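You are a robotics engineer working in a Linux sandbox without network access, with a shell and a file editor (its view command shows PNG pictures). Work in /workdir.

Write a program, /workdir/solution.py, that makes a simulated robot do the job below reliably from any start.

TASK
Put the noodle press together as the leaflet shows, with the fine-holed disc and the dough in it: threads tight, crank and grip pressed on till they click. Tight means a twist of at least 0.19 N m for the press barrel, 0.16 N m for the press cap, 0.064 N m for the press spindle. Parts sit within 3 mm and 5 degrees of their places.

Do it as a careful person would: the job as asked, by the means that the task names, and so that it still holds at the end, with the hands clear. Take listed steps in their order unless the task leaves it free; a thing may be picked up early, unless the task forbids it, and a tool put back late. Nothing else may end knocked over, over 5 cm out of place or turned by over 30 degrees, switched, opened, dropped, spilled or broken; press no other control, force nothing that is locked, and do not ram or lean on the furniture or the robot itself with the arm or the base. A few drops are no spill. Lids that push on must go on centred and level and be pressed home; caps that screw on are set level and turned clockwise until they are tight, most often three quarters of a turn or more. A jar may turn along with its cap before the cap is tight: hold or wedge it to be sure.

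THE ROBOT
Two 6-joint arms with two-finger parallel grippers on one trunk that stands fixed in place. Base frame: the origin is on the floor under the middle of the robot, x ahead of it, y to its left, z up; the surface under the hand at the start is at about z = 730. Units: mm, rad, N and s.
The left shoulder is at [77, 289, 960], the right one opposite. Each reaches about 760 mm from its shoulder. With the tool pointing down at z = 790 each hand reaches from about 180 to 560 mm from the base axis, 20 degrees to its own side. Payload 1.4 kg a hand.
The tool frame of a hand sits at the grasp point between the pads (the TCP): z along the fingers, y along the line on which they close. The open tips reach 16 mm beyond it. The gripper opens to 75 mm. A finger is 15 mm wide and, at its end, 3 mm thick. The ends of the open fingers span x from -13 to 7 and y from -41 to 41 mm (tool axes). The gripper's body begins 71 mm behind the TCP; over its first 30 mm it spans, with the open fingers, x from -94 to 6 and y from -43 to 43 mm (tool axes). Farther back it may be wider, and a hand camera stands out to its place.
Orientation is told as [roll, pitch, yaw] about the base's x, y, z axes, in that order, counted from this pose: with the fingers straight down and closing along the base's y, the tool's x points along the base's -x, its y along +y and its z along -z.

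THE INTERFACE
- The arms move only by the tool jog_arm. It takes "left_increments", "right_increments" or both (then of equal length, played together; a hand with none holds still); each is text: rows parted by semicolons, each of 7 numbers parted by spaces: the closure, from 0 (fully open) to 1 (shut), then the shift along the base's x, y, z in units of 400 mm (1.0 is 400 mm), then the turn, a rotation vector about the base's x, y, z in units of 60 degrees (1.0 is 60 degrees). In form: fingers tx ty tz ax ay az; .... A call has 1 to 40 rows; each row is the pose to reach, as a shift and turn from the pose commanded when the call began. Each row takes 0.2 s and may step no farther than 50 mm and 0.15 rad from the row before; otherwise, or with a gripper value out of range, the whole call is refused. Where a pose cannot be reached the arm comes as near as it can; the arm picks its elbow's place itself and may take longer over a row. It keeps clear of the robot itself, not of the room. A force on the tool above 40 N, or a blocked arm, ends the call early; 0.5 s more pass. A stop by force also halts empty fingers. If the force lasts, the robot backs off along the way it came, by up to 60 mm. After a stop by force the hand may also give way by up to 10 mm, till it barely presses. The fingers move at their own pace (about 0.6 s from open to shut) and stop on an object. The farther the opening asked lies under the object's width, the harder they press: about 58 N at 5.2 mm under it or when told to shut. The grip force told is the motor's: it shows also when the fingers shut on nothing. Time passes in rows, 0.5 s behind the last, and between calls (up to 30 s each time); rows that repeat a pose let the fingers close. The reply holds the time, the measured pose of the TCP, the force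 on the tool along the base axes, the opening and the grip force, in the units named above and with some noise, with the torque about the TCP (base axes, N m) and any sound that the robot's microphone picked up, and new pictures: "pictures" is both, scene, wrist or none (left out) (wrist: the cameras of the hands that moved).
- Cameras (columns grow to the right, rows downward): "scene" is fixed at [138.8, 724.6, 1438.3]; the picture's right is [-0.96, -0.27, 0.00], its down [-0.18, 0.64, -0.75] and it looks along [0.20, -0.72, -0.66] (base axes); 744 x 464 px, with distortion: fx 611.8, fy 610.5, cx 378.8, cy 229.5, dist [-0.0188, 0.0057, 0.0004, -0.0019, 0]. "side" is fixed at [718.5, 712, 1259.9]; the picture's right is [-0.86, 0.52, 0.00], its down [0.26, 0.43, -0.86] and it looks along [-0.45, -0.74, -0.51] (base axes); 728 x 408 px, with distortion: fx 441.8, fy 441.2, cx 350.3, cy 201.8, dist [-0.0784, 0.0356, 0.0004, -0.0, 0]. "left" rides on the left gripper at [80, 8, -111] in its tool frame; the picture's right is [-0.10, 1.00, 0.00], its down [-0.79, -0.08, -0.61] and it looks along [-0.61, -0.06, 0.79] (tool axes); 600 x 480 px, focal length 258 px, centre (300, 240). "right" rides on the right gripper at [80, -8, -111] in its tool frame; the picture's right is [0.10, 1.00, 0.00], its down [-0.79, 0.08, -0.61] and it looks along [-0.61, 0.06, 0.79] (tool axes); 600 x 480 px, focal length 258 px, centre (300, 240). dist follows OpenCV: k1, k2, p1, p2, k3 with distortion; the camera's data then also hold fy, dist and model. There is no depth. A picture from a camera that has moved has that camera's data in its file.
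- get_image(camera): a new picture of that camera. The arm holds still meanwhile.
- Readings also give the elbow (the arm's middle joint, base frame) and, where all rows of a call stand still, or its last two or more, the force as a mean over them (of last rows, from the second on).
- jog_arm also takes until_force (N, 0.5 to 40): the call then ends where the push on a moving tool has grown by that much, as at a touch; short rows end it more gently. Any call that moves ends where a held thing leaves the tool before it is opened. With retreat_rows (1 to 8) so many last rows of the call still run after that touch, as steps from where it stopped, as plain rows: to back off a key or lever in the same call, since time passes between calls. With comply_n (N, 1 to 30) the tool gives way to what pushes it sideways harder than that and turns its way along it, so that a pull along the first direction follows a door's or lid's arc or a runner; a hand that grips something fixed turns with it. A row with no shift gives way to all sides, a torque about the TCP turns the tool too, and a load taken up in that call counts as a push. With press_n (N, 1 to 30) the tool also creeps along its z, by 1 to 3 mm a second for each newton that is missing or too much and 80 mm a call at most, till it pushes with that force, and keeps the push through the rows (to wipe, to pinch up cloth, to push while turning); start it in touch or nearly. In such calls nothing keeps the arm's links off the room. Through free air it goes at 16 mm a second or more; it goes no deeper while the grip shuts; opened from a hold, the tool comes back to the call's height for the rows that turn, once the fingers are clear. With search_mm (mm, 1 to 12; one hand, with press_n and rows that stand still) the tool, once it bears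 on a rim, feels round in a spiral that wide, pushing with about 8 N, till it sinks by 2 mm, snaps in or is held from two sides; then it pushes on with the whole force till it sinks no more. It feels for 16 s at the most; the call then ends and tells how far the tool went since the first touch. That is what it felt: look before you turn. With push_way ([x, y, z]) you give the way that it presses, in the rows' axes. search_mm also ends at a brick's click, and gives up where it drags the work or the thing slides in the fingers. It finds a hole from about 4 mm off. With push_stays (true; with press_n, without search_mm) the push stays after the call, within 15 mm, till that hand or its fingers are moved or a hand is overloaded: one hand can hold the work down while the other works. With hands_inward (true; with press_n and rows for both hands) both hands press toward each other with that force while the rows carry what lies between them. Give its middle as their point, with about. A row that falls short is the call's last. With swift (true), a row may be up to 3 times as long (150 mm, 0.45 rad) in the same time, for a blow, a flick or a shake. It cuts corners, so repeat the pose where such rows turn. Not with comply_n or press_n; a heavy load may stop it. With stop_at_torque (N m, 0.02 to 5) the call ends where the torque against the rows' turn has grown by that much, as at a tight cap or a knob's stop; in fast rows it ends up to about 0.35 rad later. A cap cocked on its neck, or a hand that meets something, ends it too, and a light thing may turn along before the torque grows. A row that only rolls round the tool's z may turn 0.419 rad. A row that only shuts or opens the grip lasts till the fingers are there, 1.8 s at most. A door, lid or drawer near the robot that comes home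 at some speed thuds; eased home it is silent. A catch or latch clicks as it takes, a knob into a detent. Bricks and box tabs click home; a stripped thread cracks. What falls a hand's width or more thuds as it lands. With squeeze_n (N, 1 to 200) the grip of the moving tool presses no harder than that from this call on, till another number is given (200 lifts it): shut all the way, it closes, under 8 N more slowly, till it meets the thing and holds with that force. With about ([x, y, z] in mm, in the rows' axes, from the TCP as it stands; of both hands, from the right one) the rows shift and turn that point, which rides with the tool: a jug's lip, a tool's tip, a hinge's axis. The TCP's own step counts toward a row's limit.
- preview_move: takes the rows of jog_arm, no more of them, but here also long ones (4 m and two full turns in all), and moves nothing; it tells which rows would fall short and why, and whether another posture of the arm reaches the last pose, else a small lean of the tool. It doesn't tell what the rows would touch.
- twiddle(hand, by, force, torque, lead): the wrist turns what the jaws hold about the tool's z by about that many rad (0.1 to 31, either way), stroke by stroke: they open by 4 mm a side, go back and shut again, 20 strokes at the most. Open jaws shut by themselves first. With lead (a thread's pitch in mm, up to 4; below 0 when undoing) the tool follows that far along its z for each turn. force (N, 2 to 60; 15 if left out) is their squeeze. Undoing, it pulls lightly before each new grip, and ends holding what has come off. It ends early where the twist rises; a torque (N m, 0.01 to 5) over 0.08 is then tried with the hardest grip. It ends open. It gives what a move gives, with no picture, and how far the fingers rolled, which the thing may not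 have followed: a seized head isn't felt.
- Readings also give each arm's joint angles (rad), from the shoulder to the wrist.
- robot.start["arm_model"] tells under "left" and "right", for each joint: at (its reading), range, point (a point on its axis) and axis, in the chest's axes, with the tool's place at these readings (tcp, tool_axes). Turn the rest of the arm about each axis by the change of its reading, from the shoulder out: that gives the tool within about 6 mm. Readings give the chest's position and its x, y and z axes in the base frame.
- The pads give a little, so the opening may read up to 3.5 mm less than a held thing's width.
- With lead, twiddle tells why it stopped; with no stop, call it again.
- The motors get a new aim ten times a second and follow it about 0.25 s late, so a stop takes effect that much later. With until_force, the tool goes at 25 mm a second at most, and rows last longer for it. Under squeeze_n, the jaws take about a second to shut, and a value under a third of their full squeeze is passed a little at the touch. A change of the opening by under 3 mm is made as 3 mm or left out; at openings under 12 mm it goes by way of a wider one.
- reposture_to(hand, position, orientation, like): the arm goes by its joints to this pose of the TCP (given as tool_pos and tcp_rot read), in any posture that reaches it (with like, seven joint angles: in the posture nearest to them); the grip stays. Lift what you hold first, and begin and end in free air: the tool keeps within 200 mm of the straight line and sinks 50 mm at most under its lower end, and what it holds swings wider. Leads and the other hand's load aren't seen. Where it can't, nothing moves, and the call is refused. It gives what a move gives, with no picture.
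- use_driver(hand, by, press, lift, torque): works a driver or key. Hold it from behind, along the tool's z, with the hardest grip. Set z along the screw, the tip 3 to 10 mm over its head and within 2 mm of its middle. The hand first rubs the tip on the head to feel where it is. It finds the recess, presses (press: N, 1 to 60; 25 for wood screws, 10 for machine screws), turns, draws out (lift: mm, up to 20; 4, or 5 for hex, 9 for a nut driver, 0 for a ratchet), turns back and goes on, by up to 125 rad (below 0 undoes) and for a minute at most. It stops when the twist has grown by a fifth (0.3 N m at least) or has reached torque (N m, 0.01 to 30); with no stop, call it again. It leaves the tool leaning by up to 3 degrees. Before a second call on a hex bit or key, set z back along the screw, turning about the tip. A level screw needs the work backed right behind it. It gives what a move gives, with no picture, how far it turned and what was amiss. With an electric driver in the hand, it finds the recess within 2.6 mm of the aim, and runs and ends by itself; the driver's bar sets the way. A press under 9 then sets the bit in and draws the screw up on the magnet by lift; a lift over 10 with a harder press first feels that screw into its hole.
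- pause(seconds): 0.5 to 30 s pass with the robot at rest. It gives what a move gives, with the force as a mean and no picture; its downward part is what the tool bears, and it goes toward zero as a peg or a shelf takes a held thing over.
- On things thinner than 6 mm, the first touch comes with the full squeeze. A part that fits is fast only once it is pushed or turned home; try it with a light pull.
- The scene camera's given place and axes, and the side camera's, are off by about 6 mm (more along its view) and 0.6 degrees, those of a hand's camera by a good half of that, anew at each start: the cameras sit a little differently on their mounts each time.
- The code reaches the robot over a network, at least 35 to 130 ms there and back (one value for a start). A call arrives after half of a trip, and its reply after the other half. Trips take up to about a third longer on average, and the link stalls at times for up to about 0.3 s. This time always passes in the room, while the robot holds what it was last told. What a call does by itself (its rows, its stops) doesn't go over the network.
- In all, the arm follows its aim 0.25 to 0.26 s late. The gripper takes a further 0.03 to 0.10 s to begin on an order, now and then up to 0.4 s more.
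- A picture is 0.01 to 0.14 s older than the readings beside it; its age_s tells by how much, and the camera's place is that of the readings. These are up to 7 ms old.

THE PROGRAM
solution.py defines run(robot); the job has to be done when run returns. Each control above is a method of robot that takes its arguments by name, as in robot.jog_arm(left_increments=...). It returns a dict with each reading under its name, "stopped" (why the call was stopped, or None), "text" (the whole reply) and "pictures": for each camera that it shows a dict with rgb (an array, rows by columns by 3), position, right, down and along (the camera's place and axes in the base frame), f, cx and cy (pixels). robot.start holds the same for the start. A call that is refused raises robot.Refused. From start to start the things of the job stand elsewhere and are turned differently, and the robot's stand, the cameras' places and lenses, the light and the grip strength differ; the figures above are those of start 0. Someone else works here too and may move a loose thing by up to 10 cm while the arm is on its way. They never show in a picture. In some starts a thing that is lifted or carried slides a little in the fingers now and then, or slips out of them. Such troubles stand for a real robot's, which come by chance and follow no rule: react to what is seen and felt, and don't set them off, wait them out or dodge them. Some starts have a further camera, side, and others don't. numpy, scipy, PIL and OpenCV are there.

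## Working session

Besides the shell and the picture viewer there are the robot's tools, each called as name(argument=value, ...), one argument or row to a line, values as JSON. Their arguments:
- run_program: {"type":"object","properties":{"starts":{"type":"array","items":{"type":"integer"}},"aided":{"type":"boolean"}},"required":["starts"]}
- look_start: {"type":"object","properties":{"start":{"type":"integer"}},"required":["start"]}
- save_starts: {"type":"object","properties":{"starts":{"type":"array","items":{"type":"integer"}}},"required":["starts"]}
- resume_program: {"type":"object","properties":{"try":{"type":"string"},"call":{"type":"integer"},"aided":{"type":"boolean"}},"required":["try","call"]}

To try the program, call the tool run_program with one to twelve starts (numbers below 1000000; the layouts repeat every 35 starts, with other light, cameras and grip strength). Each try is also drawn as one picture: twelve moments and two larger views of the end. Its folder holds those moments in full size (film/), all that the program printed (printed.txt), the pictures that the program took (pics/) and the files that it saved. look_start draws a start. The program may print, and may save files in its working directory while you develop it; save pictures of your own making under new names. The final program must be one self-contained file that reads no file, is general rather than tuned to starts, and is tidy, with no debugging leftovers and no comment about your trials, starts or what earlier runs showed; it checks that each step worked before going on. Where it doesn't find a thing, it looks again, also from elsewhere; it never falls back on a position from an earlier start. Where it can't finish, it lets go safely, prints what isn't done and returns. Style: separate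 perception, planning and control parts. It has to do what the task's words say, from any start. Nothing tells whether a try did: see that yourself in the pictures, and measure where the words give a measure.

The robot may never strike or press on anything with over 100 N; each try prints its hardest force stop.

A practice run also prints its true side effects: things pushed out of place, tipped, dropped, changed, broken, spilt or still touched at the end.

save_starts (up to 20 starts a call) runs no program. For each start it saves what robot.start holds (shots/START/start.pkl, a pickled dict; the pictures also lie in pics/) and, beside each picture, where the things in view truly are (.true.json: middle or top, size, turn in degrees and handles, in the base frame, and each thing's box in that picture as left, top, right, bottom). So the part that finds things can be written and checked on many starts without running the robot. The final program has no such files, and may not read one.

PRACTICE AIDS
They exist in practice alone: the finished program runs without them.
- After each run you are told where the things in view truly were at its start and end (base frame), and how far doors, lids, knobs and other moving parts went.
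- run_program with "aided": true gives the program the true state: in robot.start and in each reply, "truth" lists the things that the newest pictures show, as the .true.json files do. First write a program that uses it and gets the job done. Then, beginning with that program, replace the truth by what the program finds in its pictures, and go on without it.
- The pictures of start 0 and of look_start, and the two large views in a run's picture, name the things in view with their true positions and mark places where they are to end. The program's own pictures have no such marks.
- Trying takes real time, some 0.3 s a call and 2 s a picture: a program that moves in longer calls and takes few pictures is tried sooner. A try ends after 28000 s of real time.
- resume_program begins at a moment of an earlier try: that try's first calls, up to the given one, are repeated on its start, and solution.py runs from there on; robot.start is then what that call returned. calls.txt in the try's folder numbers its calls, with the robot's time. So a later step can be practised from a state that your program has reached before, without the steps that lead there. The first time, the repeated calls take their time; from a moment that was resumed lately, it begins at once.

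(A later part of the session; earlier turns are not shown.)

```bash
cd /workdir; cat dev/h.py dev/go.sh dev/lib.py; grep -n "def \|^class " src/20_sight.py src/40_room.py src/42_grasps.py src/44_views.py src/30_find.py | cut -c1-150
```

```text
# harness for the whole job: logging, fit pictures, marks (pickled Job) ; STATE resumes
import io
NAMES={'ring':'press ring','disc':'fine-holed disc','barrel':'press barrel','dough':'dough roll','piston':'press piston','cap':'press cap','spindle':'press spindle','crank':'press crank','grip':'wooden crank grip'}
rad=np.radians; REC=[None]; FITS=[]; JOB=[None]; LOG=open('log.txt','w'); T0=time.time()
def log(*a): print(REC[0].n,*a,file=LOG,flush=True)
_print=print
def print(*a,**k):
    _print(*a,**k)
    if 'file' not in k: _print(REC[0].n,'PRINT',*a,file=LOG,flush=True)
def shape_name(sh): return next((k for k,v in SHAPES.items() if v.solids[0].__dict__.get('table',v.solids[0]) is sh.solids[0].__dict__.get('table',sh.solids[0]) or k=='crank' and len(sh.holes)),'x')
def tr(*ns): return '; '.join('%s %s y%s t%s %s'%((n,)+tuple(REC[0].truth[NAMES[n]][k] for k in('centre','yaw','tilt','foot_top_z'))) for n in ns if NAMES[n] in REC[0].truth).replace('.0','')
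def extra(r): return [l[:150] for l in r['text'].split('\n') if not any(l.startswith(k) for k in('t:','left_','right_','chest','left joints','right joints','stops so'))]
def st(H): return '%s pos %s F %s T %s w %s gf %s %s'%(H.side,H.pose[:3,3].round(1),H.force,H.torque,H.opening,H.reply[H.side+'_gripper_force'],extra(H.reply))
_fit=fit_shapes; QUIET=[0]
def fit_shapes(bs,shots,reaches=(7,3,2),screens=(),shakes=None):
    pre=[(b.pose,b.spread,b.pivot,b.step) for b in bs]
    cams=_fit(bs,shots,reaches,screens,shakes)
    if QUIET[0]: return cams
    n=REC[0].n; label='_'.join(shape_name(b.shape) for b in bs)
    cv2.imwrite('v%03d_%s.jpg'%(n,label),np.hstack([overlay(x,bs,c,screens) for x,c in zip(shots,cams)]))
    FITS.append(dumps(dict(n=n,label=label,shots=[dict(pack(x),free=np.packbits(x.free),frame=np.packbits(x.frame)) for x in shots],cams=cams,bs=bs,pre=pre,screens=screens,reaches=reaches,shakes=shakes,truth=dict(REC[0].truth))))
    for b in bs: log('   fit',shape_name(b.shape),b.step[:3].round(1),np.degrees(b.step[3:]).round(1),'m %.2f s %.2f'%(b.match,b.seen))
    return cams
def hook(cls,name,before=None,after=None):
    f=getattr(cls,name)
    def g(s,*a,**k):
        if before: before(s,*a,**k)
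        r=f(s,*a,**k)
        if after: after(s,r,*a,**k)
        return r
    setattr(cls,name,g)
def mark(name):
    j=JOB[0]; j.room.calibration.shots=[]; j.room.calibration.finger_pixels={}
    for h in j.mover.hands.values(): h.reply={k:v for k,v in h.reply.items() if k not in('pictures','truth','arm_model')}
    open('state_%s.txt'%name,'w').write(base64.b64encode(dumps((REC[0].n,j))).decode()); log('MARK',name,'t %.0f wall %.0f'%(max(h.reply['t'] for h in j.mover.hands.values()),time.time()-T0))
def _stock(s,r,shots,names):
    QUIET[0]=0; log('stock missing',r,{n:(t.middle.round().astype(int).tolist(),round(float(t.score),2)) for n,t in s.room.things.items() if hasattr(t,'score')})
hook(Scout,'take_stock',lambda *a:QUIET.__setitem__(0,1),_stock)
hook(GraspPlanner,'transfers',None,lambda s,T,name,*a:log('plan',name,[(t.side,int(round(np.degrees(t.hold.tilt))),t.hold.width,t.goal[:3,3].round().astype(int).tolist(),round(t.goal[2,2])) for t in T]))
hook(SitePlanner,'site',None,lambda s,r,*a:log('site',r[0][:2,3].round(),'%.0f'%np.degrees(heading(r[0][:3,0])),r[1]))
hook(SitePlanner,'stroke',None,lambda s,r,h,c,o:None)
hook(Mover,'pick',None,lambda s,h,name,t:log('picked',st(h),tr(name)))
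hook(Mover,'set_down',None,lambda s,r,h,g,*a:log('set down',g.pose[:3,3].round()))
hook(Fitter,'_offset',None,lambda s,o,step,h,*a,**k:log('  off',o[:3,3].round(1),np.degrees(turn_vector(o[:3,:3])).round(1),'F',h.force,tr(step.name,*{'disc':['ring'],'barrel':['ring'],'crank':['spindle'],'spindle':['cap'],'grip':['crank']}.get(step.name,['barrel']))))
hook(Fitter,'_enter',lambda s,step,*a:mark(step.name+'_over'),lambda s,r,step,h,*a:log('enter',r,st(h)))
hook(Hand,'swing',None,lambda s,r,c,a,*x,**k:log('  swing %.1f'%a,st(s)))
hook(Hand,'push',None,lambda s,r,a,f,p:log('  push %.0f'%-f[2],st(s)))
hook(Fitter,'_follow_part',None,lambda s,r,step,part,h:log('  part',part.pose[:3,3].round(1),tr(step.name,'ring')))
hook(Fitter,'screw',lambda s,step:mark(step.name+'_on'))
hook(Fitter,'inspect',None,lambda s,o,step,*a:log('inspect',step.name,None if o is None else (o[:3,3].round(1),np.degrees(turn_vector(o[:3,:3])).round(1),'yaw %.1f'%np.degrees(heading((s.ring.pose@s.places[step.name])[:3,0]))),tr(step.name,'ring')))
hook(Job,'insist',lambda s,step:mark(step.name))
def _truth_yaw(s,o,step,*a):
    if step.name=='spindle' and o is not None and TRUE_YAW:
        yaw=rad(REC[0].truth['press spindle']['yaw'])+JOB[0].room.calibration.board[2]-heading(s.ring.pose[:3,0]); s.note('spindle',upright(s.places['spindle'][:3,3],yaw))
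TRUE_YAW=True; MOST_TROUBLES=3; TROUBLES=[0]
hook(Fitter,'inspect',None,_truth_yaw)
hook(Fitter,'_send_home',lambda s,step,*a:mark(step.name+'_in'))
hook(Fitter,'sweep_in',None,lambda s,r:log('swept',tr('disc','ring')))
class Enough(Exception): pass
def _count(s,step):
    TROUBLES[0]+=1
    if TROUBLES[0]>MOST_TROUBLES: raise Enough
hook(Job,'recover',_count)
def run(robot):
    REC[0]=r=Rec(robot)
    try:
        if 'STATE' in globals():
            r.n,JOB[0]=loads(base64.b64decode(STATE)); JOB[0].refusal=robot.Refused
            try: (globals().get('script') or Job.carry_on)(JOB[0])
            except Trouble as e: print('Gave up',e)
        else: JOB[0]=Job(r); JOB[0].run()
    except Enough: log('ENOUGH')
    except Exception:
        import traceback; log(traceback.format_exc()); _print('CRASH',traceback.format_exc().splitlines()[-1])
    finally: r.save(); pickle.dump(FITS,open('fits.pkl','wb')); log('END wall %.0f'%(time.time()-T0))
#!/bin/bash
# go.sh [RUNDIR MARK [script]] : builds solution.py with the harness, resuming from the mark if given
cd /workdir
if [ -z "$1" ]; then python3 dev/build.py dev/debug.py dev/h.py; else d=$(ls -d runs/$1* | head -1); echo "STATE='$(cat $d/state_$2.txt)'" > /tmp/state.py
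python3 dev/build.py dev/debug.py dev/h.py /tmp/state.py $3; echo $d; grep "MARK $2 " $d/log.txt | tail -1; fi; python3 -m py_compile solution.py
import sys,glob,pickle,os,json,time
sys.path.insert(0,'/workdir/dev')
for _f in sorted(glob.glob('/workdir/src/*.py')): exec(compile(open(_f).read(),_f,'exec'),globals())
np.set_printoptions(precision=2,suppress=True,linewidth=200)
exec(open('/workdir/dev/debug.py').read())
def rundir(n): return '/workdir/runs/'+n if os.path.isdir('/workdir/runs/'+n) else sorted(glob.glob('/workdir/runs/%s*'%n))[0]
def grid(ims,w=4,name='a'):
    ims=ims+[ims[0]*0]*(-len(ims)%w); cv2.imwrite('/workdir/dev/v/%s.jpg'%name,np.vstack([np.hstack(ims[i:i+w]) for i in range(0,len(ims),w)]),[1,90])
class FakeRobot:
    Refused=Exception
def offline(run,mark):
    import base64,zlib
    st=pickle.loads(zlib.decompress(base64.b64decode(open(rundir(run)+'/state_%s.txt'%mark).read())))
    cal=Calibration(st['start']); cal.errors=st['errors']; cal.board=st['board']; room=Room(cal)
    for n,P in st['P'].items(): room.things[n]=Thing(SHAPES[n.split('#')[0]],P)
    gp=GraspPlanner(room); room.postures=dict(gp.parked); return cal,room,gp
def survey(s):
    D=pickle.load(open(glob.glob('/workdir/runs/01[678]_start%d/survey.pkl'%s)[0],'rb'))
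    cal=Calibration(D['start']); cal.errors=D['errors']; cal.board=D['board']; cal.shots=[unpack(x) for x in D['shots']]
    T=D['truth']; c=T['blue parts board']['centre']; B=pose([*cal.board[:2],0],turn(cal.board[2]*Z))@pose([-c[0],-c[1],0])
    D['C']={n:place(B,np.array([t['centre']]))[0] for n,t in T.items()}; D['B']=B
    D['C2']={n:place(B,np.array([t['centre']]))[0] for n,t in D.get('truth2',T).items()}
    return cal,D
def found(s):
    out=[]
    for n,P,k,t,sc in pickle.load(open('/workdir/dev/found/%d.pkl'%s,'rb')): r=LOOKS[n][1][k]; out.append(Sighting(r.shape(n),P,n,r,t,sc))
    return out
def job_at(run,mark):
    import base64
    return loads(base64.b64decode(open(rundir(run)+'/state_%s.txt'%mark).read()))[1]
src/20_sight.py:23:def other_side(side):
src/20_sight.py:27:def finger_pieces(opening):
src/20_sight.py:31:def sample(image, pixels):
src/20_sight.py:39:def ramp(values, none, full):
src/20_sight.py:43:def peak_offset(values, index):
src/20_sight.py:50:class Shot:
src/20_sight.py:53:    def __init__(self, side, picture, q, lean, opening):
src/20_sight.py:61:    def project(self, points, camera=None):
src/20_sight.py:66:    def correct(self, motion):
src/20_sight.py:69:    def local_rays(self, pixels):
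src/20_sight.py:72:    def on_plane(self, pixels, height):
src/20_sight.py:77:    def sees(self, pixels):
src/20_sight.py:81:    def before_fingers(self, points):
src/20_sight.py:86:    def _uncovered(self, pieces, camera):
src/20_sight.py:93:    def mask_hand(self, mount):
src/20_sight.py:100:    def mask_other_hand(self, tool, opening):
src/20_sight.py:107:    def mask_platform(self):
src/20_sight.py:115:    def tones(self):
src/20_sight.py:126:    def materials(self):
src/20_sight.py:135:    def slopes(self):
src/20_sight.py:142:    def find_border(self):
src/20_sight.py:164:class Calibration:
src/20_sight.py:176:    def __init__(self, start):
src/20_sight.py:188:    def board_pose(self):
src/20_sight.py:191:    def mount(self, side, errors=None):
src/20_sight.py:195:    def _terms(self, side, q, lean):
src/20_sight.py:199:    def bend(self, side, q, lean=0.0):
src/20_sight.py:203:    def locate(self, shot):
src/20_sight.py:208:    def add(self, shot):
src/20_sight.py:212:    def measure_fingers(self, side):
src/20_sight.py:225:            def misfit(seat):
src/20_sight.py:232:    def _finger_lines(self, side, errors, shot):
src/20_sight.py:238:    def _finger_misfit(self, side, errors):
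src/20_sight.py:243:    def guess_board(self):
src/20_sight.py:264:    def _border_misfit(self, shot, camera, board, which=None):
src/20_sight.py:277:    def _shot_equations(self, shot, gate):
src/20_sight.py:293:    def solve(self, gates):
src/20_sight.py:336:def read_pose(reply, side):
src/40_room.py:18:class Posture:
src/40_room.py:26:class Room:
src/40_room.py:35:    def __init__(self, calibration):
src/40_room.py:41:    def spheres(self, side, posture):
src/40_room.py:53:    def floor(self, points, spread=0.0):
src/40_room.py:57:    def _behind(self, points):
src/40_room.py:65:    def from_thing(thing, centres, radii):
src/40_room.py:73:    def _between(centres, radii, other_centres, other_radii):
src/40_room.py:78:    def clearance(self, side, posture, close=(), skip=(), others=None):
src/40_room.py:113:    def overlooks(self, side, tools, point):
src/40_room.py:119:    def grounded(self, thing):
src/40_room.py:124:    def footing(self, thing, skip=()):
src/40_room.py:131:    def steps(self, side, corners, stride=28.0):
src/40_room.py:141:    def route(self, side, goal, skip=()):
src/40_room.py:146:        def room_at(q):
src/40_room.py:149:        def shortfall(corners):
src/40_room.py:155:        def raised(q):
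src/40_room.py:161:        def length(corners):
src/42_grasps.py:6:class Hold:
src/42_grasps.py:21:    def jaws(self):
src/42_grasps.py:25:    def grasps(self, spins):
src/42_grasps.py:31:def holds(width, height, depth, tilts, best=0.0, merit=0.0, frame=np.eye(4)):
src/42_grasps.py:36:def low_holds(width, foot, tilts, best=0.0, merit=0.0, dig=0.0):
src/42_grasps.py:46:class Part:
src/42_grasps.py:63:    def grasps(self):
src/42_grasps.py:87:class Stand:
src/42_grasps.py:95:    def best(self):
src/42_grasps.py:100:class Transfer:
src/42_grasps.py:114:def withdrawn(tools, distance):
src/42_grasps.py:118:def strain(q):
src/42_grasps.py:123:def upright(spot, yaw=0.0):
src/42_grasps.py:127:def lying(shape, spot, yaw):
src/42_grasps.py:133:class GraspPlanner:
src/42_grasps.py:139:    def __init__(self, room):
src/42_grasps.py:144:    def rate(self, side, name, part, thing, rise=30.0, close=(), others=None, usable=None):
src/42_grasps.py:170:    def stand(self, name, where, merit=0.0, sides=SIDES, **conditions):
src/42_grasps.py:175:    def present_stand(self, name, close=()):
src/42_grasps.py:178:    def spots(self, stride):
src/42_grasps.py:184:    def relays(self, name, flat):
src/42_grasps.py:197:    def transfers(self, name, ends, close=()):
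src/42_grasps.py:210:    def links(part, stands):
src/42_grasps.py:215:    def _best_way(self, part, stands, end_count):
src/42_grasps.py:228:    def _transfer(part, start, end):
src/42_grasps.py:236:    def releases(part, transfer, ends):
src/44_views.py:14:def survey_poses(chain, side):
src/44_views.py:21:def swing_way(tool):
src/44_views.py:26:def viewpoints(room, point, size, others, dip, across=None):
src/30_find.py:10:class Rest:
src/30_find.py:19:    def shape(self, name):
src/30_find.py:22:    def poses(self, shape):
src/30_find.py:45:class Sighting(Thing):
src/30_find.py:53:    def overlaps(self, other):
src/30_find.py:58:def floor_height(local, spread=0.0):
src/30_find.py:63:class Volume:
src/30_find.py:69:    def __init__(self, board_pose, shots):
src/30_find.py:94:    def clear(self, thing, margin=5.0):
src/30_find.py:103:    def _scores(self, grid, shape, poses, order):
src/30_find.py:108:    def _refine(self, grid, shape, where, free):
src/30_find.py:121:    def sightings(self, name, count, fallen):
src/30_find.py:147:def resting_belief(thing, shift=8.0, spin=0.15, tilt=0.008):
src/30_find.py:152:def nearest_shots(thing, shots, count):
src/30_find.py:154:    def distance(shot):
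src/30_find.py:162:def end_for_end(thing):
src/30_find.py:169:def confirm(sighting, shots):
src/30_find.py:180:def find_parts(board_pose, shots, wanted, known=()):
```

```bash
cd /workdir; sed -n '/^class Shot/,/^class Calibration/p' src/20_sight.py | head -130; cat src/44_views.py
```

```text
class Shot:
    """A picture of a hand camera, with the state of its arm."""

    def __init__(self, side, picture, q, lean, opening):
        self.side, self.q, self.lean, self.opening = side, q, lean, opening
        self.rgb = picture["rgb"]
        self.focal, self.centre = picture["f"], np.array([picture["cx"], picture["cy"]])
        self.slack = np.zeros(6)
        self.tool = self.camera = self.frame = self.free = self.own_masks = None
        self.border = np.zeros((0, 4))

    def project(self, points, camera=None):
        camera = self.camera if camera is None else camera
        local = (points - camera[:3, 3]) @ camera[:3, :3]
        return self.centre + self.focal * local[..., :2] / np.maximum(local[..., 2:], 1.0)

    def correct(self, motion):
        self.tool, self.camera = motion @ self.tool, motion @ self.camera

    def local_rays(self, pixels):
        return unit(np.concatenate([(pixels - self.centre) / self.focal, np.ones(pixels.shape[:-1] + (1,))], -1))

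    def on_plane(self, pixels, height):
        """Where the rays of these pixels meet a level plane."""
        rays = self.local_rays(pixels) @ self.camera[:3, :3].T
        return self.camera[:3, 3] + rays * (height - self.camera[2, 3]) / np.minimum(rays[..., 2:], -1e-3)

    def sees(self, pixels):
        """Whether these pixels lie in the picture and clear of the hand."""
        return sample(self.free, pixels) > 0

    def before_fingers(self, points):
        """Whether these points lie in the picture between the jaws or in front of them."""
        x, y, _ = place(inverse(self.tool), points).T
        return ((np.abs(y) < self.opening / 2 + 1.5) | (x > 9)) & (sample(self.frame, self.project(points)) > 0)

    def _uncovered(self, pieces, camera):
        """The pixels that lie well outside these convex pieces."""
        covered = np.zeros(self.rgb.shape[:2], np.uint8)
        for piece in pieces:
            cv2.fillConvexPoly(covered, cv2.convexHull(np.rint(self.project(piece, camera)).astype(np.int32)), 1)
        return 1 - cv2.dilate(covered, np.ones((7, 7), np.uint8))

    def mask_hand(self, mount):
        """Marks the pixels that the palm and the picture's margin leave (frame), and the fingers too (free)."""
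        self.frame = np.zeros(self.rgb.shape[:2], np.uint8)
        self.frame[4:int(self.project(PALM.corners(), mount)[:, 1].mean()) - 3, 4:-4] = 1
        self.frame &= self._uncovered([PALM.corners()], mount)
        self.free = self.frame & self._uncovered(finger_pieces(self.opening), mount)

    def mask_other_hand(self, tool, opening):
        """Takes out the pixels that the other hand covers, but for a finger behind what it holds."""
        camera = inverse(tool) @ self.camera
        pieces = [piece for piece in finger_pieces(opening) if np.sign(piece[:, 1].sum()) * unit(camera[:3, 3])[1] > -0.5]
        self.own_masks = self.own_masks or (self.frame, self.free)
        self.frame, self.free = self._uncovered(pieces + [PALM.corners()], camera) & self.own_masks

    def mask_platform(self):
        if self.camera[0, 3] < PLATFORM.high[0]:
            pixels = np.dstack(np.indices(self.free.shape)[::-1])
            uncovered = self.on_plane(pixels, PLATFORM.high[2])[..., 0] > PLATFORM.high[0]
            self.frame &= uncovered
            self.free &= uncovered

    @cached_property
    def tones(self):
        """Colour against the board's: (linear picture, warmth, yellowness, brightness)."""
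        image = cv2.GaussianBlur(self.rgb.astype(np.float32), (0, 0), 0.7) + 6
        warmth = np.log(image[..., 0] / image[..., 2])
        lit = (self.free > 0) & (image[..., 1] > 0.6 * np.median(image[self.free > 0][:, 1]))
        coolest = np.percentile(warmth[lit], 8)
        image /= np.median(image[lit & (warmth < coolest + 0.08)], 0)
        red, green, blue = np.moveaxis(np.log(image), -1, 0)
        return image, red - blue, green - 0.6 * red - 0.4 * blue, green

    @cached_property
    def materials(self):
        """How much each pixel looks like brass or dough, like dark wood, like the table and like the board."""
        _, warmth, yellowness, _ = self.tones
        yellow = ramp(warmth, 0.3, 0.55) * ramp(yellowness, -0.025, 0.015)
        red = ramp(yellowness, -0.10, -0.15)
        board = ramp(warmth, 0.2, 0.08) * ramp(yellowness, -0.04, -0.02) * (self.rgb.min(2) < 245)
        return np.dstack([yellow, red, ramp(warmth, 0.45, 0.65) * (1 - yellow) * (1 - red), board]).astype(np.float32)

    @cached_property
    def slopes(self):
        """The slopes of warmth and of light, each along the columns and the rows."""
        image = cv2.GaussianBlur(self.tones[0], (0, 0), 1.1)
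        light = image.mean(2)
        return np.dstack([cv2.Sobel(channel, cv2.CV_32F, *way) / (8 * light + 2)
                          for channel in (image[..., 0] - image[..., 2], light) for way in ((1, 0), (0, 1))])

    def find_border(self):
        """Finds points where the blue board borders on the wooden table, with outward normals."""
        image, warmth, yellowness, brightness = self.tones
        blue = cv2.morphologyEx(((warmth < 0.3) & (brightness > -1.0)).astype(np.uint8), cv2.MORPH_OPEN, np.ones((3, 3)))
        outlines = [c[::4, 0] for c in cv2.findContours(blue, cv2.RETR_LIST, cv2.CHAIN_APPROX_NONE)[0] if len(c) > 60]
        if not outlines:
            return
        pixels = np.vstack(outlines).astype(float)
        soft = cv2.GaussianBlur(blue.astype(np.float32), (0, 0), 2.5)
        normals = -unit(np.stack([sample(cv2.Sobel(soft, cv2.CV_32F, *d), pixels) for d in ((1, 0), (0, 1))], -1))
        steps = np.arange(-4, 5.1, 0.5)
        across = pixels[:, None] + steps[:, None] * normals[:, None]
        colours = sample(image, across)
        profile = colours[..., 2] - colours[..., 0]
        inner, outer = profile[:, :3].mean(1), profile[:, -3:].mean(1)
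        share = np.clip((profile - outer[:, None]) / np.maximum(inner - outer, 1e-3)[:, None], 0, 1)
        edge = pixels + (steps[0] - 0.25 + 0.5 * share.sum(1))[:, None] * normals
        good = (self.sees(across).all(1) & (sample(warmth, pixels - 7 * normals) < 0.17)
                & (sample(warmth, across[:, -1]) > 0.55) & (sample(yellowness, across[:, -1]) < 0.05))
        self.border = np.c_[edge, normals][good]


class Calibration:
# =============================================================================
# Planning: where to look from
# =============================================================================

# Tool positions, and yaw (from the line to the arm's base) and pitch in degrees, that show the whole
# workplace from several sides. They are told for the right hand; the left one mirrors them.
SURVEY = ((230, -210, 970, -30, 10), (470, -110, 970, -30, 25), (450, -170, 940, -90, 10), (400, -330, 920, -70, 25),
          (420, -50, 940, 60, 20), (430, -250, 980, 80, 15), (430, -430, 935, 80, 25), (425, -440, 935, 95, -10),
          (380, -460, 930, 95, 25), (240, -430, 950, 80, -10))
CLEAR_RAY = unit([-0.29, 0.0, 1.0])
WATCH_DIP = 0.45


def survey_poses(chain, side):
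    views = np.array(SURVEY, float)
    positions = views[:, :3] * MIRROR[side]
    yaws = heading(positions - chain.base) + MIRROR[side][1] * np.radians(views[:, 3])
    return pose(positions, hand_axes(yaws, np.radians(views[:, 4])))


def swing_way(tool):
    """The way in which a held part may swing, and in which its own hand's camera judges it worst."""
    return tool[:3, 0] - 0.7 * tool[:3, 2]


def viewpoints(room, point, size, others, dip, across=None):
    """Scores, sides and tool poses, the best first, from which an open hand sees what lies within size of a point.

    others gives, for each side that may look, the posture of the other arm. The view should go down by the
    angle dip and, seen from above, run square to the direction across.
    """
    yaws, pitches, ranges = (a.ravel() for a in np.meshgrid(
        np.radians(np.arange(0, 360, 12)), np.radians(np.arange(-60, 81, 10)), max(180, 2.9 * size) + np.array([0, 30, 60, 90, 130, 180])))
    axes = hand_axes(yaws, pitches)
    rays = axes @ CLEAR_RAY
    merit = -ranges / 25 + 4 * np.minimum(pitches + 0.35, 0) - 7 * np.abs(np.arcsin(-rays[:, 2]) - dip)
    if across is not None:
        merit += 12 * np.abs(np.sin(heading(rays) - heading(across)))
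    options = []
    for side, other in others.items():
        tools = pose(point - ranges[:, None] * rays - axes @ room.calibration.mount(side)[:3, 3], axes)
        q = room.chains[side].ik(tools)
        good = (room.clearance(side, Posture(q), others=other) >= room.WIDE) & room.overlooks(side, tools, point)
        centres, radii = (a[2 * len(FINGER_SPHERES):] for a in room.spheres(other_side(side), other)[:2])
        nearest = point - np.clip(rays @ (point - centres).T, 0, ranges[:, None])[..., None] * rays[:, None]
        hidden = ramp((np.linalg.norm(nearest - centres, axis=-1) - radii).min(1), 25, 0)
        score = (merit + 10 * np.minimum(room.chains[side].room(q), 0.3) - 0.5 * np.abs(q[:, 5]) - strain(q) - 20 * hidden
                 + 3 * room.overlooks(side, tools, at_height(pose(point), BOARD_TOP)[:3, 3]))
        options += [(score[k], side, tools[k]) for k in np.flatnonzero(good)]
    chosen = []
    for score, side, tool in sorted(options, key=lambda option: -option[0]):
        if len(chosen) < 6 and all(side != other or gap(tool, near)[0] > 70 for _, other, near in chosen):
            chosen.append((score, side, tool))
    return chosen
```

```bash
cd /workdir; cat dev/cat.sh dev/vs.py dev/r1.py dev/r4.py; sed -n 1,200p dev/debug.py | cut -c1-220; ls runs/027_start0*/ | grep -i "spindle" | tr '\n' ' '
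```

```text
#!/bin/bash
# cat.sh "RUN glob glob" "RUN glob" ... : stacks pictures of several runs into dev/v/a.jpg
cd /workdir; set -f; k=0; for a in "$@"; do set -- $a; r=$1; shift; python3 dev/vs.py $r ${WD:-1600} ${SC:-1} "$@"; cp dev/v/a.jpg /tmp/c$k.jpg; k=$((k+1)); done
python3 -c "
import cv2,numpy as np
L=[cv2.imread('/tmp/c%d.jpg'%i) for i in range($k)]; w=max(x.shape[1] for x in L)
cv2.imwrite('dev/v/a.jpg',np.vstack([np.pad(x,((0,0),(0,w-x.shape[1]),(0,0))) for x in L]),[1,90])"
import cv2,numpy as np,sys,glob,os
# usage: vs.py RUN width scale patterns... : packs pictures saved by the program
run='/workdir/runs/'+sys.argv[1]; run=run if os.path.isdir(run) else sorted(glob.glob(run+'*'))[0]; W=int(sys.argv[2]); sc=float(sys.argv[3]); fs=[]
for a in sys.argv[4:]: fs+=sorted(glob.glob(run+'/'+a))
rows=[[]]
for f in fs:
    im=cv2.imread(f)
    if '/pics/' in f and ('left' in f or 'right' in f): im=cv2.rotate(im,cv2.ROTATE_180)
    im=cv2.resize(im,None,fx=sc,fy=sc,interpolation=cv2.INTER_CUBIC if sc>1 else cv2.INTER_AREA); cv2.putText(im,os.path.basename(f)[:-4],(3,14),0,0.5,(0,0,255),1)
    if rows[-1] and sum(i.shape[1] for i in rows[-1])+im.shape[1]>W: rows.append([])
    rows[-1].append(im)
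w=max(sum(i.shape[1] for i in r) for r in rows); out=[]
for r in rows:
    h=max(i.shape[0] for i in r); x=np.hstack([np.pad(i,((0,h-i.shape[0]),(0,0),(0,0))) for i in r]); out.append(np.pad(x,((0,0),(0,w-x.shape[1]),(0,0))))
cv2.imwrite('/workdir/dev/v/a.jpg',np.vstack(out),[1,90])
from lib import *
import sys
def recs(runs,pred):
    for r in runs:
        for b in pickle.load(open(rundir(r)+'/fits.pkl','rb')):
            d=loads(b)
            if pred(d):
                shots=[]
                for x in d['shots']:
                    x=dict(x); fr,fm=x.pop('free'),x.pop('frame'); s=unpack(x); n=s.rgb.shape[0]*s.rgb.shape[1]
                    s.free=np.unpackbits(fr)[:n].reshape(s.rgb.shape[:2]); s.frame=np.unpackbits(fm)[:n].reshape(s.rgb.shape[:2]); shots.append(s)
                d['shots']=shots; d['run']=r
                d['prior']=[Belief(b.shape,p[2]@b.offset,p[1],p[2]) for b,p in zip(d['bs'],d['pre'])]
                yield d
NAMES={'ring':'press ring','disc':'fine-holed disc','barrel':'press barrel','dough':'dough roll','piston':'press piston','cap':'press cap','spindle':'press spindle','crank':'press crank','grip':'wooden crank grip'}
def true_off(d,name):
    T=d['truth']; r=T['press ring']; c=np.array(T[NAMES[name]]['centre'],float)
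    if name in('disc','barrel'): ax=np.array(r['centre'][:2])+50.25*level(np.radians(r['yaw']))[:2]
    else: ax=np.array(T['press barrel']['centre'][:2])
    return c-np.r_[ax,742]
if __name__=='__main__':
    for d in recs(['024_start%d'%s for s in(0,1,15,22)],lambda d:len(d['bs'])==2):
        print(d['run'],d['n'],d['label'],[s.side for s in d['shots']],d['prior'][0].spread[:3],end=' | ')
from r1 import *
MOUTH={s.name:s.mouth for s in STEPS}
def cases(runs):
    for run in runs:
        held={}
        for d in recs([run],lambda d:(len(d['bs'])==2 and d['pre'][0][1][0]!=1.2) or (len(d['bs'])==1 and d['pre'][0][1][0]==3.0 and d['pre'][0][1][1]==1.0)):
            name=d['label'].split('_')[0]
            if len(d['bs'])==1: held[name]=inverse(d['shots'][0].tool)@d['prior'][0].pose if 0 else inverse(d['shots'][0].tool)@d['bs'][0].pose; continue
            if name in held and d['pre'][0][1][1]==1.0: yield d,name,held[name]
if __name__=='__main__':
    ims=[]; rng=np.random.default_rng(0); S=float(sys.argv[1]) if sys.argv[1:] else 0
    for d,name,held in cases(['026_start%d'%s for s in(0,1,4,15,19,22)]):
        own,side=d['shots']; t=time.time(); b,p=d['bs']
        if S: held=pose(8*Z)@nudged(np.eye(4),rng.normal(0,[2*S,0,2*S,0,0.05*S,0]))@pose(-8*Z)@held
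        cargo=Thing(b.shape,held); press=Thing(p.shape,shifted(levelled(p.pose,MOUTH[name]),np.r_[rng.normal(0,4,2),0]))
        side.mask_hand(inverse(side.tool)@side.camera); side.mask_platform()
        side.correct(pose(rng.normal(0,4,3)))
        w=Watch(cargo,press,MOUTH[name]); ok=w.update(own,side,True)
        if not ok: print(d['run'][9:],d['n'],name,'FAILED'); continue
        P=own.tool@cargo.pose; off=Thing(cargo.shape,P).middle-press.pose[:3,3]; T=d['truth'][NAMES[name]]
        print(d['run'][9:],d['n'],name,'err',(off-true_off(d,name)).round(1),'tilt %.1f true %s'%(np.degrees(angle_between(P[:3,2],Z)),T['tilt']),'was %.1f'%np.degrees(angle_between(b.pose[:3,2],Z)),'%.1fs'%(time.time()-t))
        bs=[Belief(cargo.shape,P,np.ones(6)),Belief(press.shape,press.pose,np.ones(6))]
        ims.append((d['run'][9:],d['n'],np.hstack([overlay(s,bs,c,size=320) for s,c in zip(d['shots'],(own.camera,w.side_camera))])))
    pickle.dump(ims,open('/tmp/ims.pkl','wb'))
import pickle,time,os,base64,zlib
np.set_printoptions(precision=2,suppress=True,linewidth=200)
class Rec:
    """logs calls; texts go to texts.txt"""
    def __init__(s,robot):
        s.r=robot; s.start=robot.start; s.Refused=robot.Refused; s.n=0; s.log=[]; s.truth={}; s.f=open('texts.txt','w'); s.keep('start',{},s.start); s.pic=0
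    def keep(s,name,kw,r):
        d={k:v for k,v in r.items() if k!='pictures'}; d['call']=name; d['kw']=kw; s.log.append(d)
        for t in r.get('truth') or []: s.truth[t['name']]=t
        s.f.write('--- %d %s %s\n%s\n'%(s.n,name,{k:(v if 'incr' not in k else '%d rows, last %s'%(v.count(';')+1,v.split(';')[-1])) for k,v in kw.items()},r.get('text'))); s.f.flush()
    def __getattr__(s,name):
        def call(**kw):
            s.n+=1
            t0=time.time(); r=getattr(s.r,name)(**kw); s.f.write('wall %.1f\n'%(time.time()-t0)); s.keep(name,kw,r); return r
        return call
    def save(s): pickle.dump(s.log,open('log.pkl','wb'))
def crop(s,P,half=45,size=400,rot=True):
    c=s.project(np.array([P],float))[0]; h=half*s.focal/max(30,(np.array(P)-s.camera[:3,3])@s.camera[:3,2]); k=size/2/h
    M=np.array([[k,0,size/2-k*c[0]],[0,k,size/2-k*c[1]]])
    if rot: M=np.array([[-1,0,size],[0,-1,size]])@np.vstack([M,[0,0,1]])
    return cv2.warpAffine(s.rgb[:,:,::-1].copy(),M,(size,size),flags=cv2.INTER_CUBIC),M
def overlay(s,bs,cam=None,screens=(),size=400,half=None):
    cam=s.camera if cam is None else cam
    C=np.vstack([place(b.pose,b.shape.corners[b.shape.corners[:,0]<(70 if len(bs)>1 else 999)]) for b in bs]); P=(C.min(0)+C.max(0))/2
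    im,M=crop(s,P,half or np.linalg.norm(C-P,axis=1).max()*1.1+8,size)
    for b in bs:
        t=EdgeTrace(b,s,cam,list(screens)+[(o.shape,o.pose) for o in bs if o is not b])
        for p,o in zip(t.pixels@M[:,:2].T+M[:,2],t.outline):
            cv2.circle(im,(int(p[0]*16),int(p[1]*16)),14,(0,255,0) if o else (255,0,255),-1,cv2.LINE_AA,4)
    return im
def pack(s):
    d={k:v for k,v in s.__dict__.items() if k not in('tones','slopes','free','frame','materials','own_masks')}; d['rgb']=cv2.imencode('.png',s.rgb)[1]; return d
def unpack(d):
    s=Shot.__new__(Shot); s.own_masks=None; s.__dict__.update(d); s.rgb=cv2.imdecode(d['rgb'],1); s.mask_hand(inverse(s.tool)@s.camera); return s
import io
def _named():
    d={('cls',k):v for k,v in globals().items() if isinstance(v,type) and v.__module__==Shape.__module__}
    d.update({('shape',k):v for k,v in SHAPES.items()}); d.update({('table',k,i):s.table for k,v in SHAPES.items() for i,s in enumerate(v.solids) if hasattr(s,'table')})
    d.update({('step',s.name):s for s in STEPS}); d.update({('rest',k,i):r for k,v in LOOKS.items() for i,r in enumerate(v[1])}); return d
def dumps(o):
    ids={id(v):k for k,v in _named().items()}; f=io.BytesIO()
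    class P(pickle.Pickler):
        def persistent_id(s,x): return repr(ids[id(x)]) if id(x) in ids else 'robot' if isinstance(x,Rec) else 'none' if isinstance(x,type) and issubclass(x,Exception) else None
    P(f).dump(o); return zlib.compress(f.getvalue(),1)
def loads(b):
    d={repr(k):v for k,v in _named().items()}
    class U(pickle.Unpickler):
        def persistent_load(s,k): return globals().get('REC',[None])[0] if k=='robot' else d.get(k)
    return U(io.BytesIO(zlib.decompress(b))).load()
state_spindle.txt state_spindle_in.txt state_spindle_on.txt state_spindle_over.txt v344_spindle.jpg v349_spindle.jpg v354_spindle_ring.jpg v358_spindle_ring.jpg v362_spindle_ring.jpg v365_spindle_ring.jpg v377_spindle.jpg v383_spindle.jpg v389_spindle.jpg v395_spindle.jpg v401_spindle.jpg v407_spindle.jpg v462_spindle.jpg v520_spindle.jpg v578_spindle.jpg 
```

```bash
cd /workdir; sed -n 1,135p src/42_grasps.py
```

```text
# =============================================================================
# Planning: grasps and transfers
# =============================================================================

@dataclass
class Hold:
    """A way to hold a part: across width at a height on its axis, depth beyond the TCP, leaning by tilt.

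    The hand aims lower by the length dig, so that the fingertips are sure to bear on the board.
    """

    width: float
    height: float
    depth: float
    tilt: float
    merit: float = 0.0
    frame: np.ndarray = field(default_factory=lambda: np.eye(4))
    dig: float = 0.0

    @property
    def jaws(self):
        """The opening to come with."""
        return min(FULL_OPENING, self.width + 16)

    def grasps(self, spins):
        """The tool's poses in the part's frame, from these sides."""
        axes = hand_axes(spins, self.tilt)
        return self.frame @ pose(self.height * Z - self.depth * axes[..., 2], axes)


def holds(width, height, depth, tilts, best=0.0, merit=0.0, frame=np.eye(4)):
    """Holds at several tilts (degrees); the nearer to the best tilt, the better."""
    return [Hold(width, height, depth, np.radians(tilt), merit - abs(tilt - best) / 12, frame) for tilt in tilts]


def low_holds(width, foot, tilts, best=0.0, merit=0.0, dig=0.0):
    """Holds with the fingertips' lowest corner at the height foot."""
    out = holds(width, foot, 10, tilts, best, merit)
    for hold in out:
        hold.height += 6 * np.cos(hold.tilt) + max(7 * np.sin(hold.tilt), -10 * np.sin(hold.tilt))
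        hold.dig = dig
    return out


@dataclass
class Part:
    """How a part is handled: its holds, the squeeze, and the sides from which it can be taken.

    lies lists whether it can be set down upright (False) and on its side (True). A soft part is pressed in by
    give and no more. It is lifted clear by rise, and in the press the jaws may open by leeway.
    """

    holds: list
    squeeze: float
    spins: np.ndarray = field(default_factory=lambda: np.radians(np.arange(0, 360, 15)))
    round: bool = True
    lies: tuple = (False,)
    give: float = 0.0
    rise: float = 30.0
    leeway: float = 16.0

    @cached_property
    def grasps(self):
        return np.array([hold.grasps(self.spins) for hold in self.holds])


HANDLE_FRAME = pose([0, 0, 9.5]) @ ALONG_X
STEEP = (-100, -85, -70, -55, -45, -35, -20, 0, 20, 35, 45, 55, 70, 85, 100, 115, 130)
GENTLE = (-30, -15, 0, 10, 20, 30, 40, 48)
PARTS = {
    "ring": Part(low_holds(61, 3, GENTLE, 10), 200, round=False),
    "disc": Part(holds(49, 1.1, 11, (-10, 0, 10, 20, 30, 37), 0) + low_holds(49, 1.3, (0, 7), 0, -20, dig=6), 18, lies=(), leeway=6),
    "barrel": Part(holds(51, 78, 0, STEEP, 30) + holds(50, 95, 3, STEEP[:-3], 20, -1), 200, lies=(False, True)),
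    "dough": Part(holds(41, 70, 6, STEEP[2:-3], 10) + holds(41, 45, 2, STEEP + (145,), 40, -15), 200, lies=(False, True), give=6),
    "piston": Part(low_holds(16, 13.5, GENTLE) + low_holds(42.6, 2, GENTLE, merit=-15), 30, leeway=9),
    "cap": Part(low_holds(57.5, 2.5, GENTLE) + low_holds(23.6, 17, GENTLE, merit=-3), 200),
    "spindle": Part(holds(21.2, 103, 3, GENTLE + (60,)) + holds(21.2, 103, 12, (-105, -90, -75, -60, -45, 45, 60, 75, 90, 105), 0, -5),
                    200, lies=(True,), rise=50),
    "crank": Part(low_holds(19, 1.5, (-40, -30, -20, -10, 0, 10, 20, 30, 40), 5), 200, np.array([0, np.pi]), round=False),
    "grip": Part(holds(21, 19, 10, STEEP, 30), 200, lies=(False, True)),
}
RIM = Part(low_holds(61, 16, (0, 10, 20, 30)), 12)
HANDLE = Part(holds(19, 110, 11.5, (-58, -52, -46), -30, 0, HANDLE_FRAME), 200, np.array([np.pi]), round=False)


@dataclass
class Stand:
    """A pose of a part, with each side's scores (holds, spins) for handling it there."""

    pose: np.ndarray
    scores: dict
    merit: float = 0.0

    @property
    def best(self):
        return max(scores.max() for scores in self.scores.values())


@dataclass
class Transfer:
    """One hand takes a part at grasp (the tool in the part's frame) and lets it go with the tool at release.

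    choice is the grasp's place in the part's table of holds and spins.
    """

    side: str
    hold: Hold
    grasp: np.ndarray
    goal: np.ndarray
    release: np.ndarray
    choice: tuple


def withdrawn(tools, distance):
    return tools @ pose([0, 0, -distance])


def strain(q):
    """How unsteady the arm is for being stretched out."""
    return 8 * ramp(q[..., 2], 1.0, 0.7) + 60 * ramp(q[..., 2], 0.7, 0.4)


def upright(spot, yaw=0.0):
    return pose(spot, turn(yaw * Z))


def lying(shape, spot, yaw):
    """A round part on its side with its middle over a spot and its top end toward the heading yaw."""
    axes = np.array([Z, np.cross(level(yaw), Z), level(yaw)]).T
    return pose(spot + shape.corners[:, 0].max() * Z - axes @ shape.middle, axes)


class GraspPlanner:
    """Chooses hands, holds and spots to set things down by trying them all against the room."""
```

```bash
cd /workdir; WD=1600 SC=0.9 dev/cat.sh "027_start0 v349* v354* v365* v377* v407*" "027_start4 v*_spindle*" ; ls runs/027_start4*/ | grep spindle | tr '\n' ' '
```

```text
state_spindle.txt state_spindle_in.txt state_spindle_on.txt state_spindle_over.txt v384_spindle.jpg v389_spindle.jpg v394_spindle_ring.jpg v397_spindle_ring.jpg v400_spindle_ring.jpg v412_spindle.jpg v468_spindle.jpg v524_spindle.jpg 
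```

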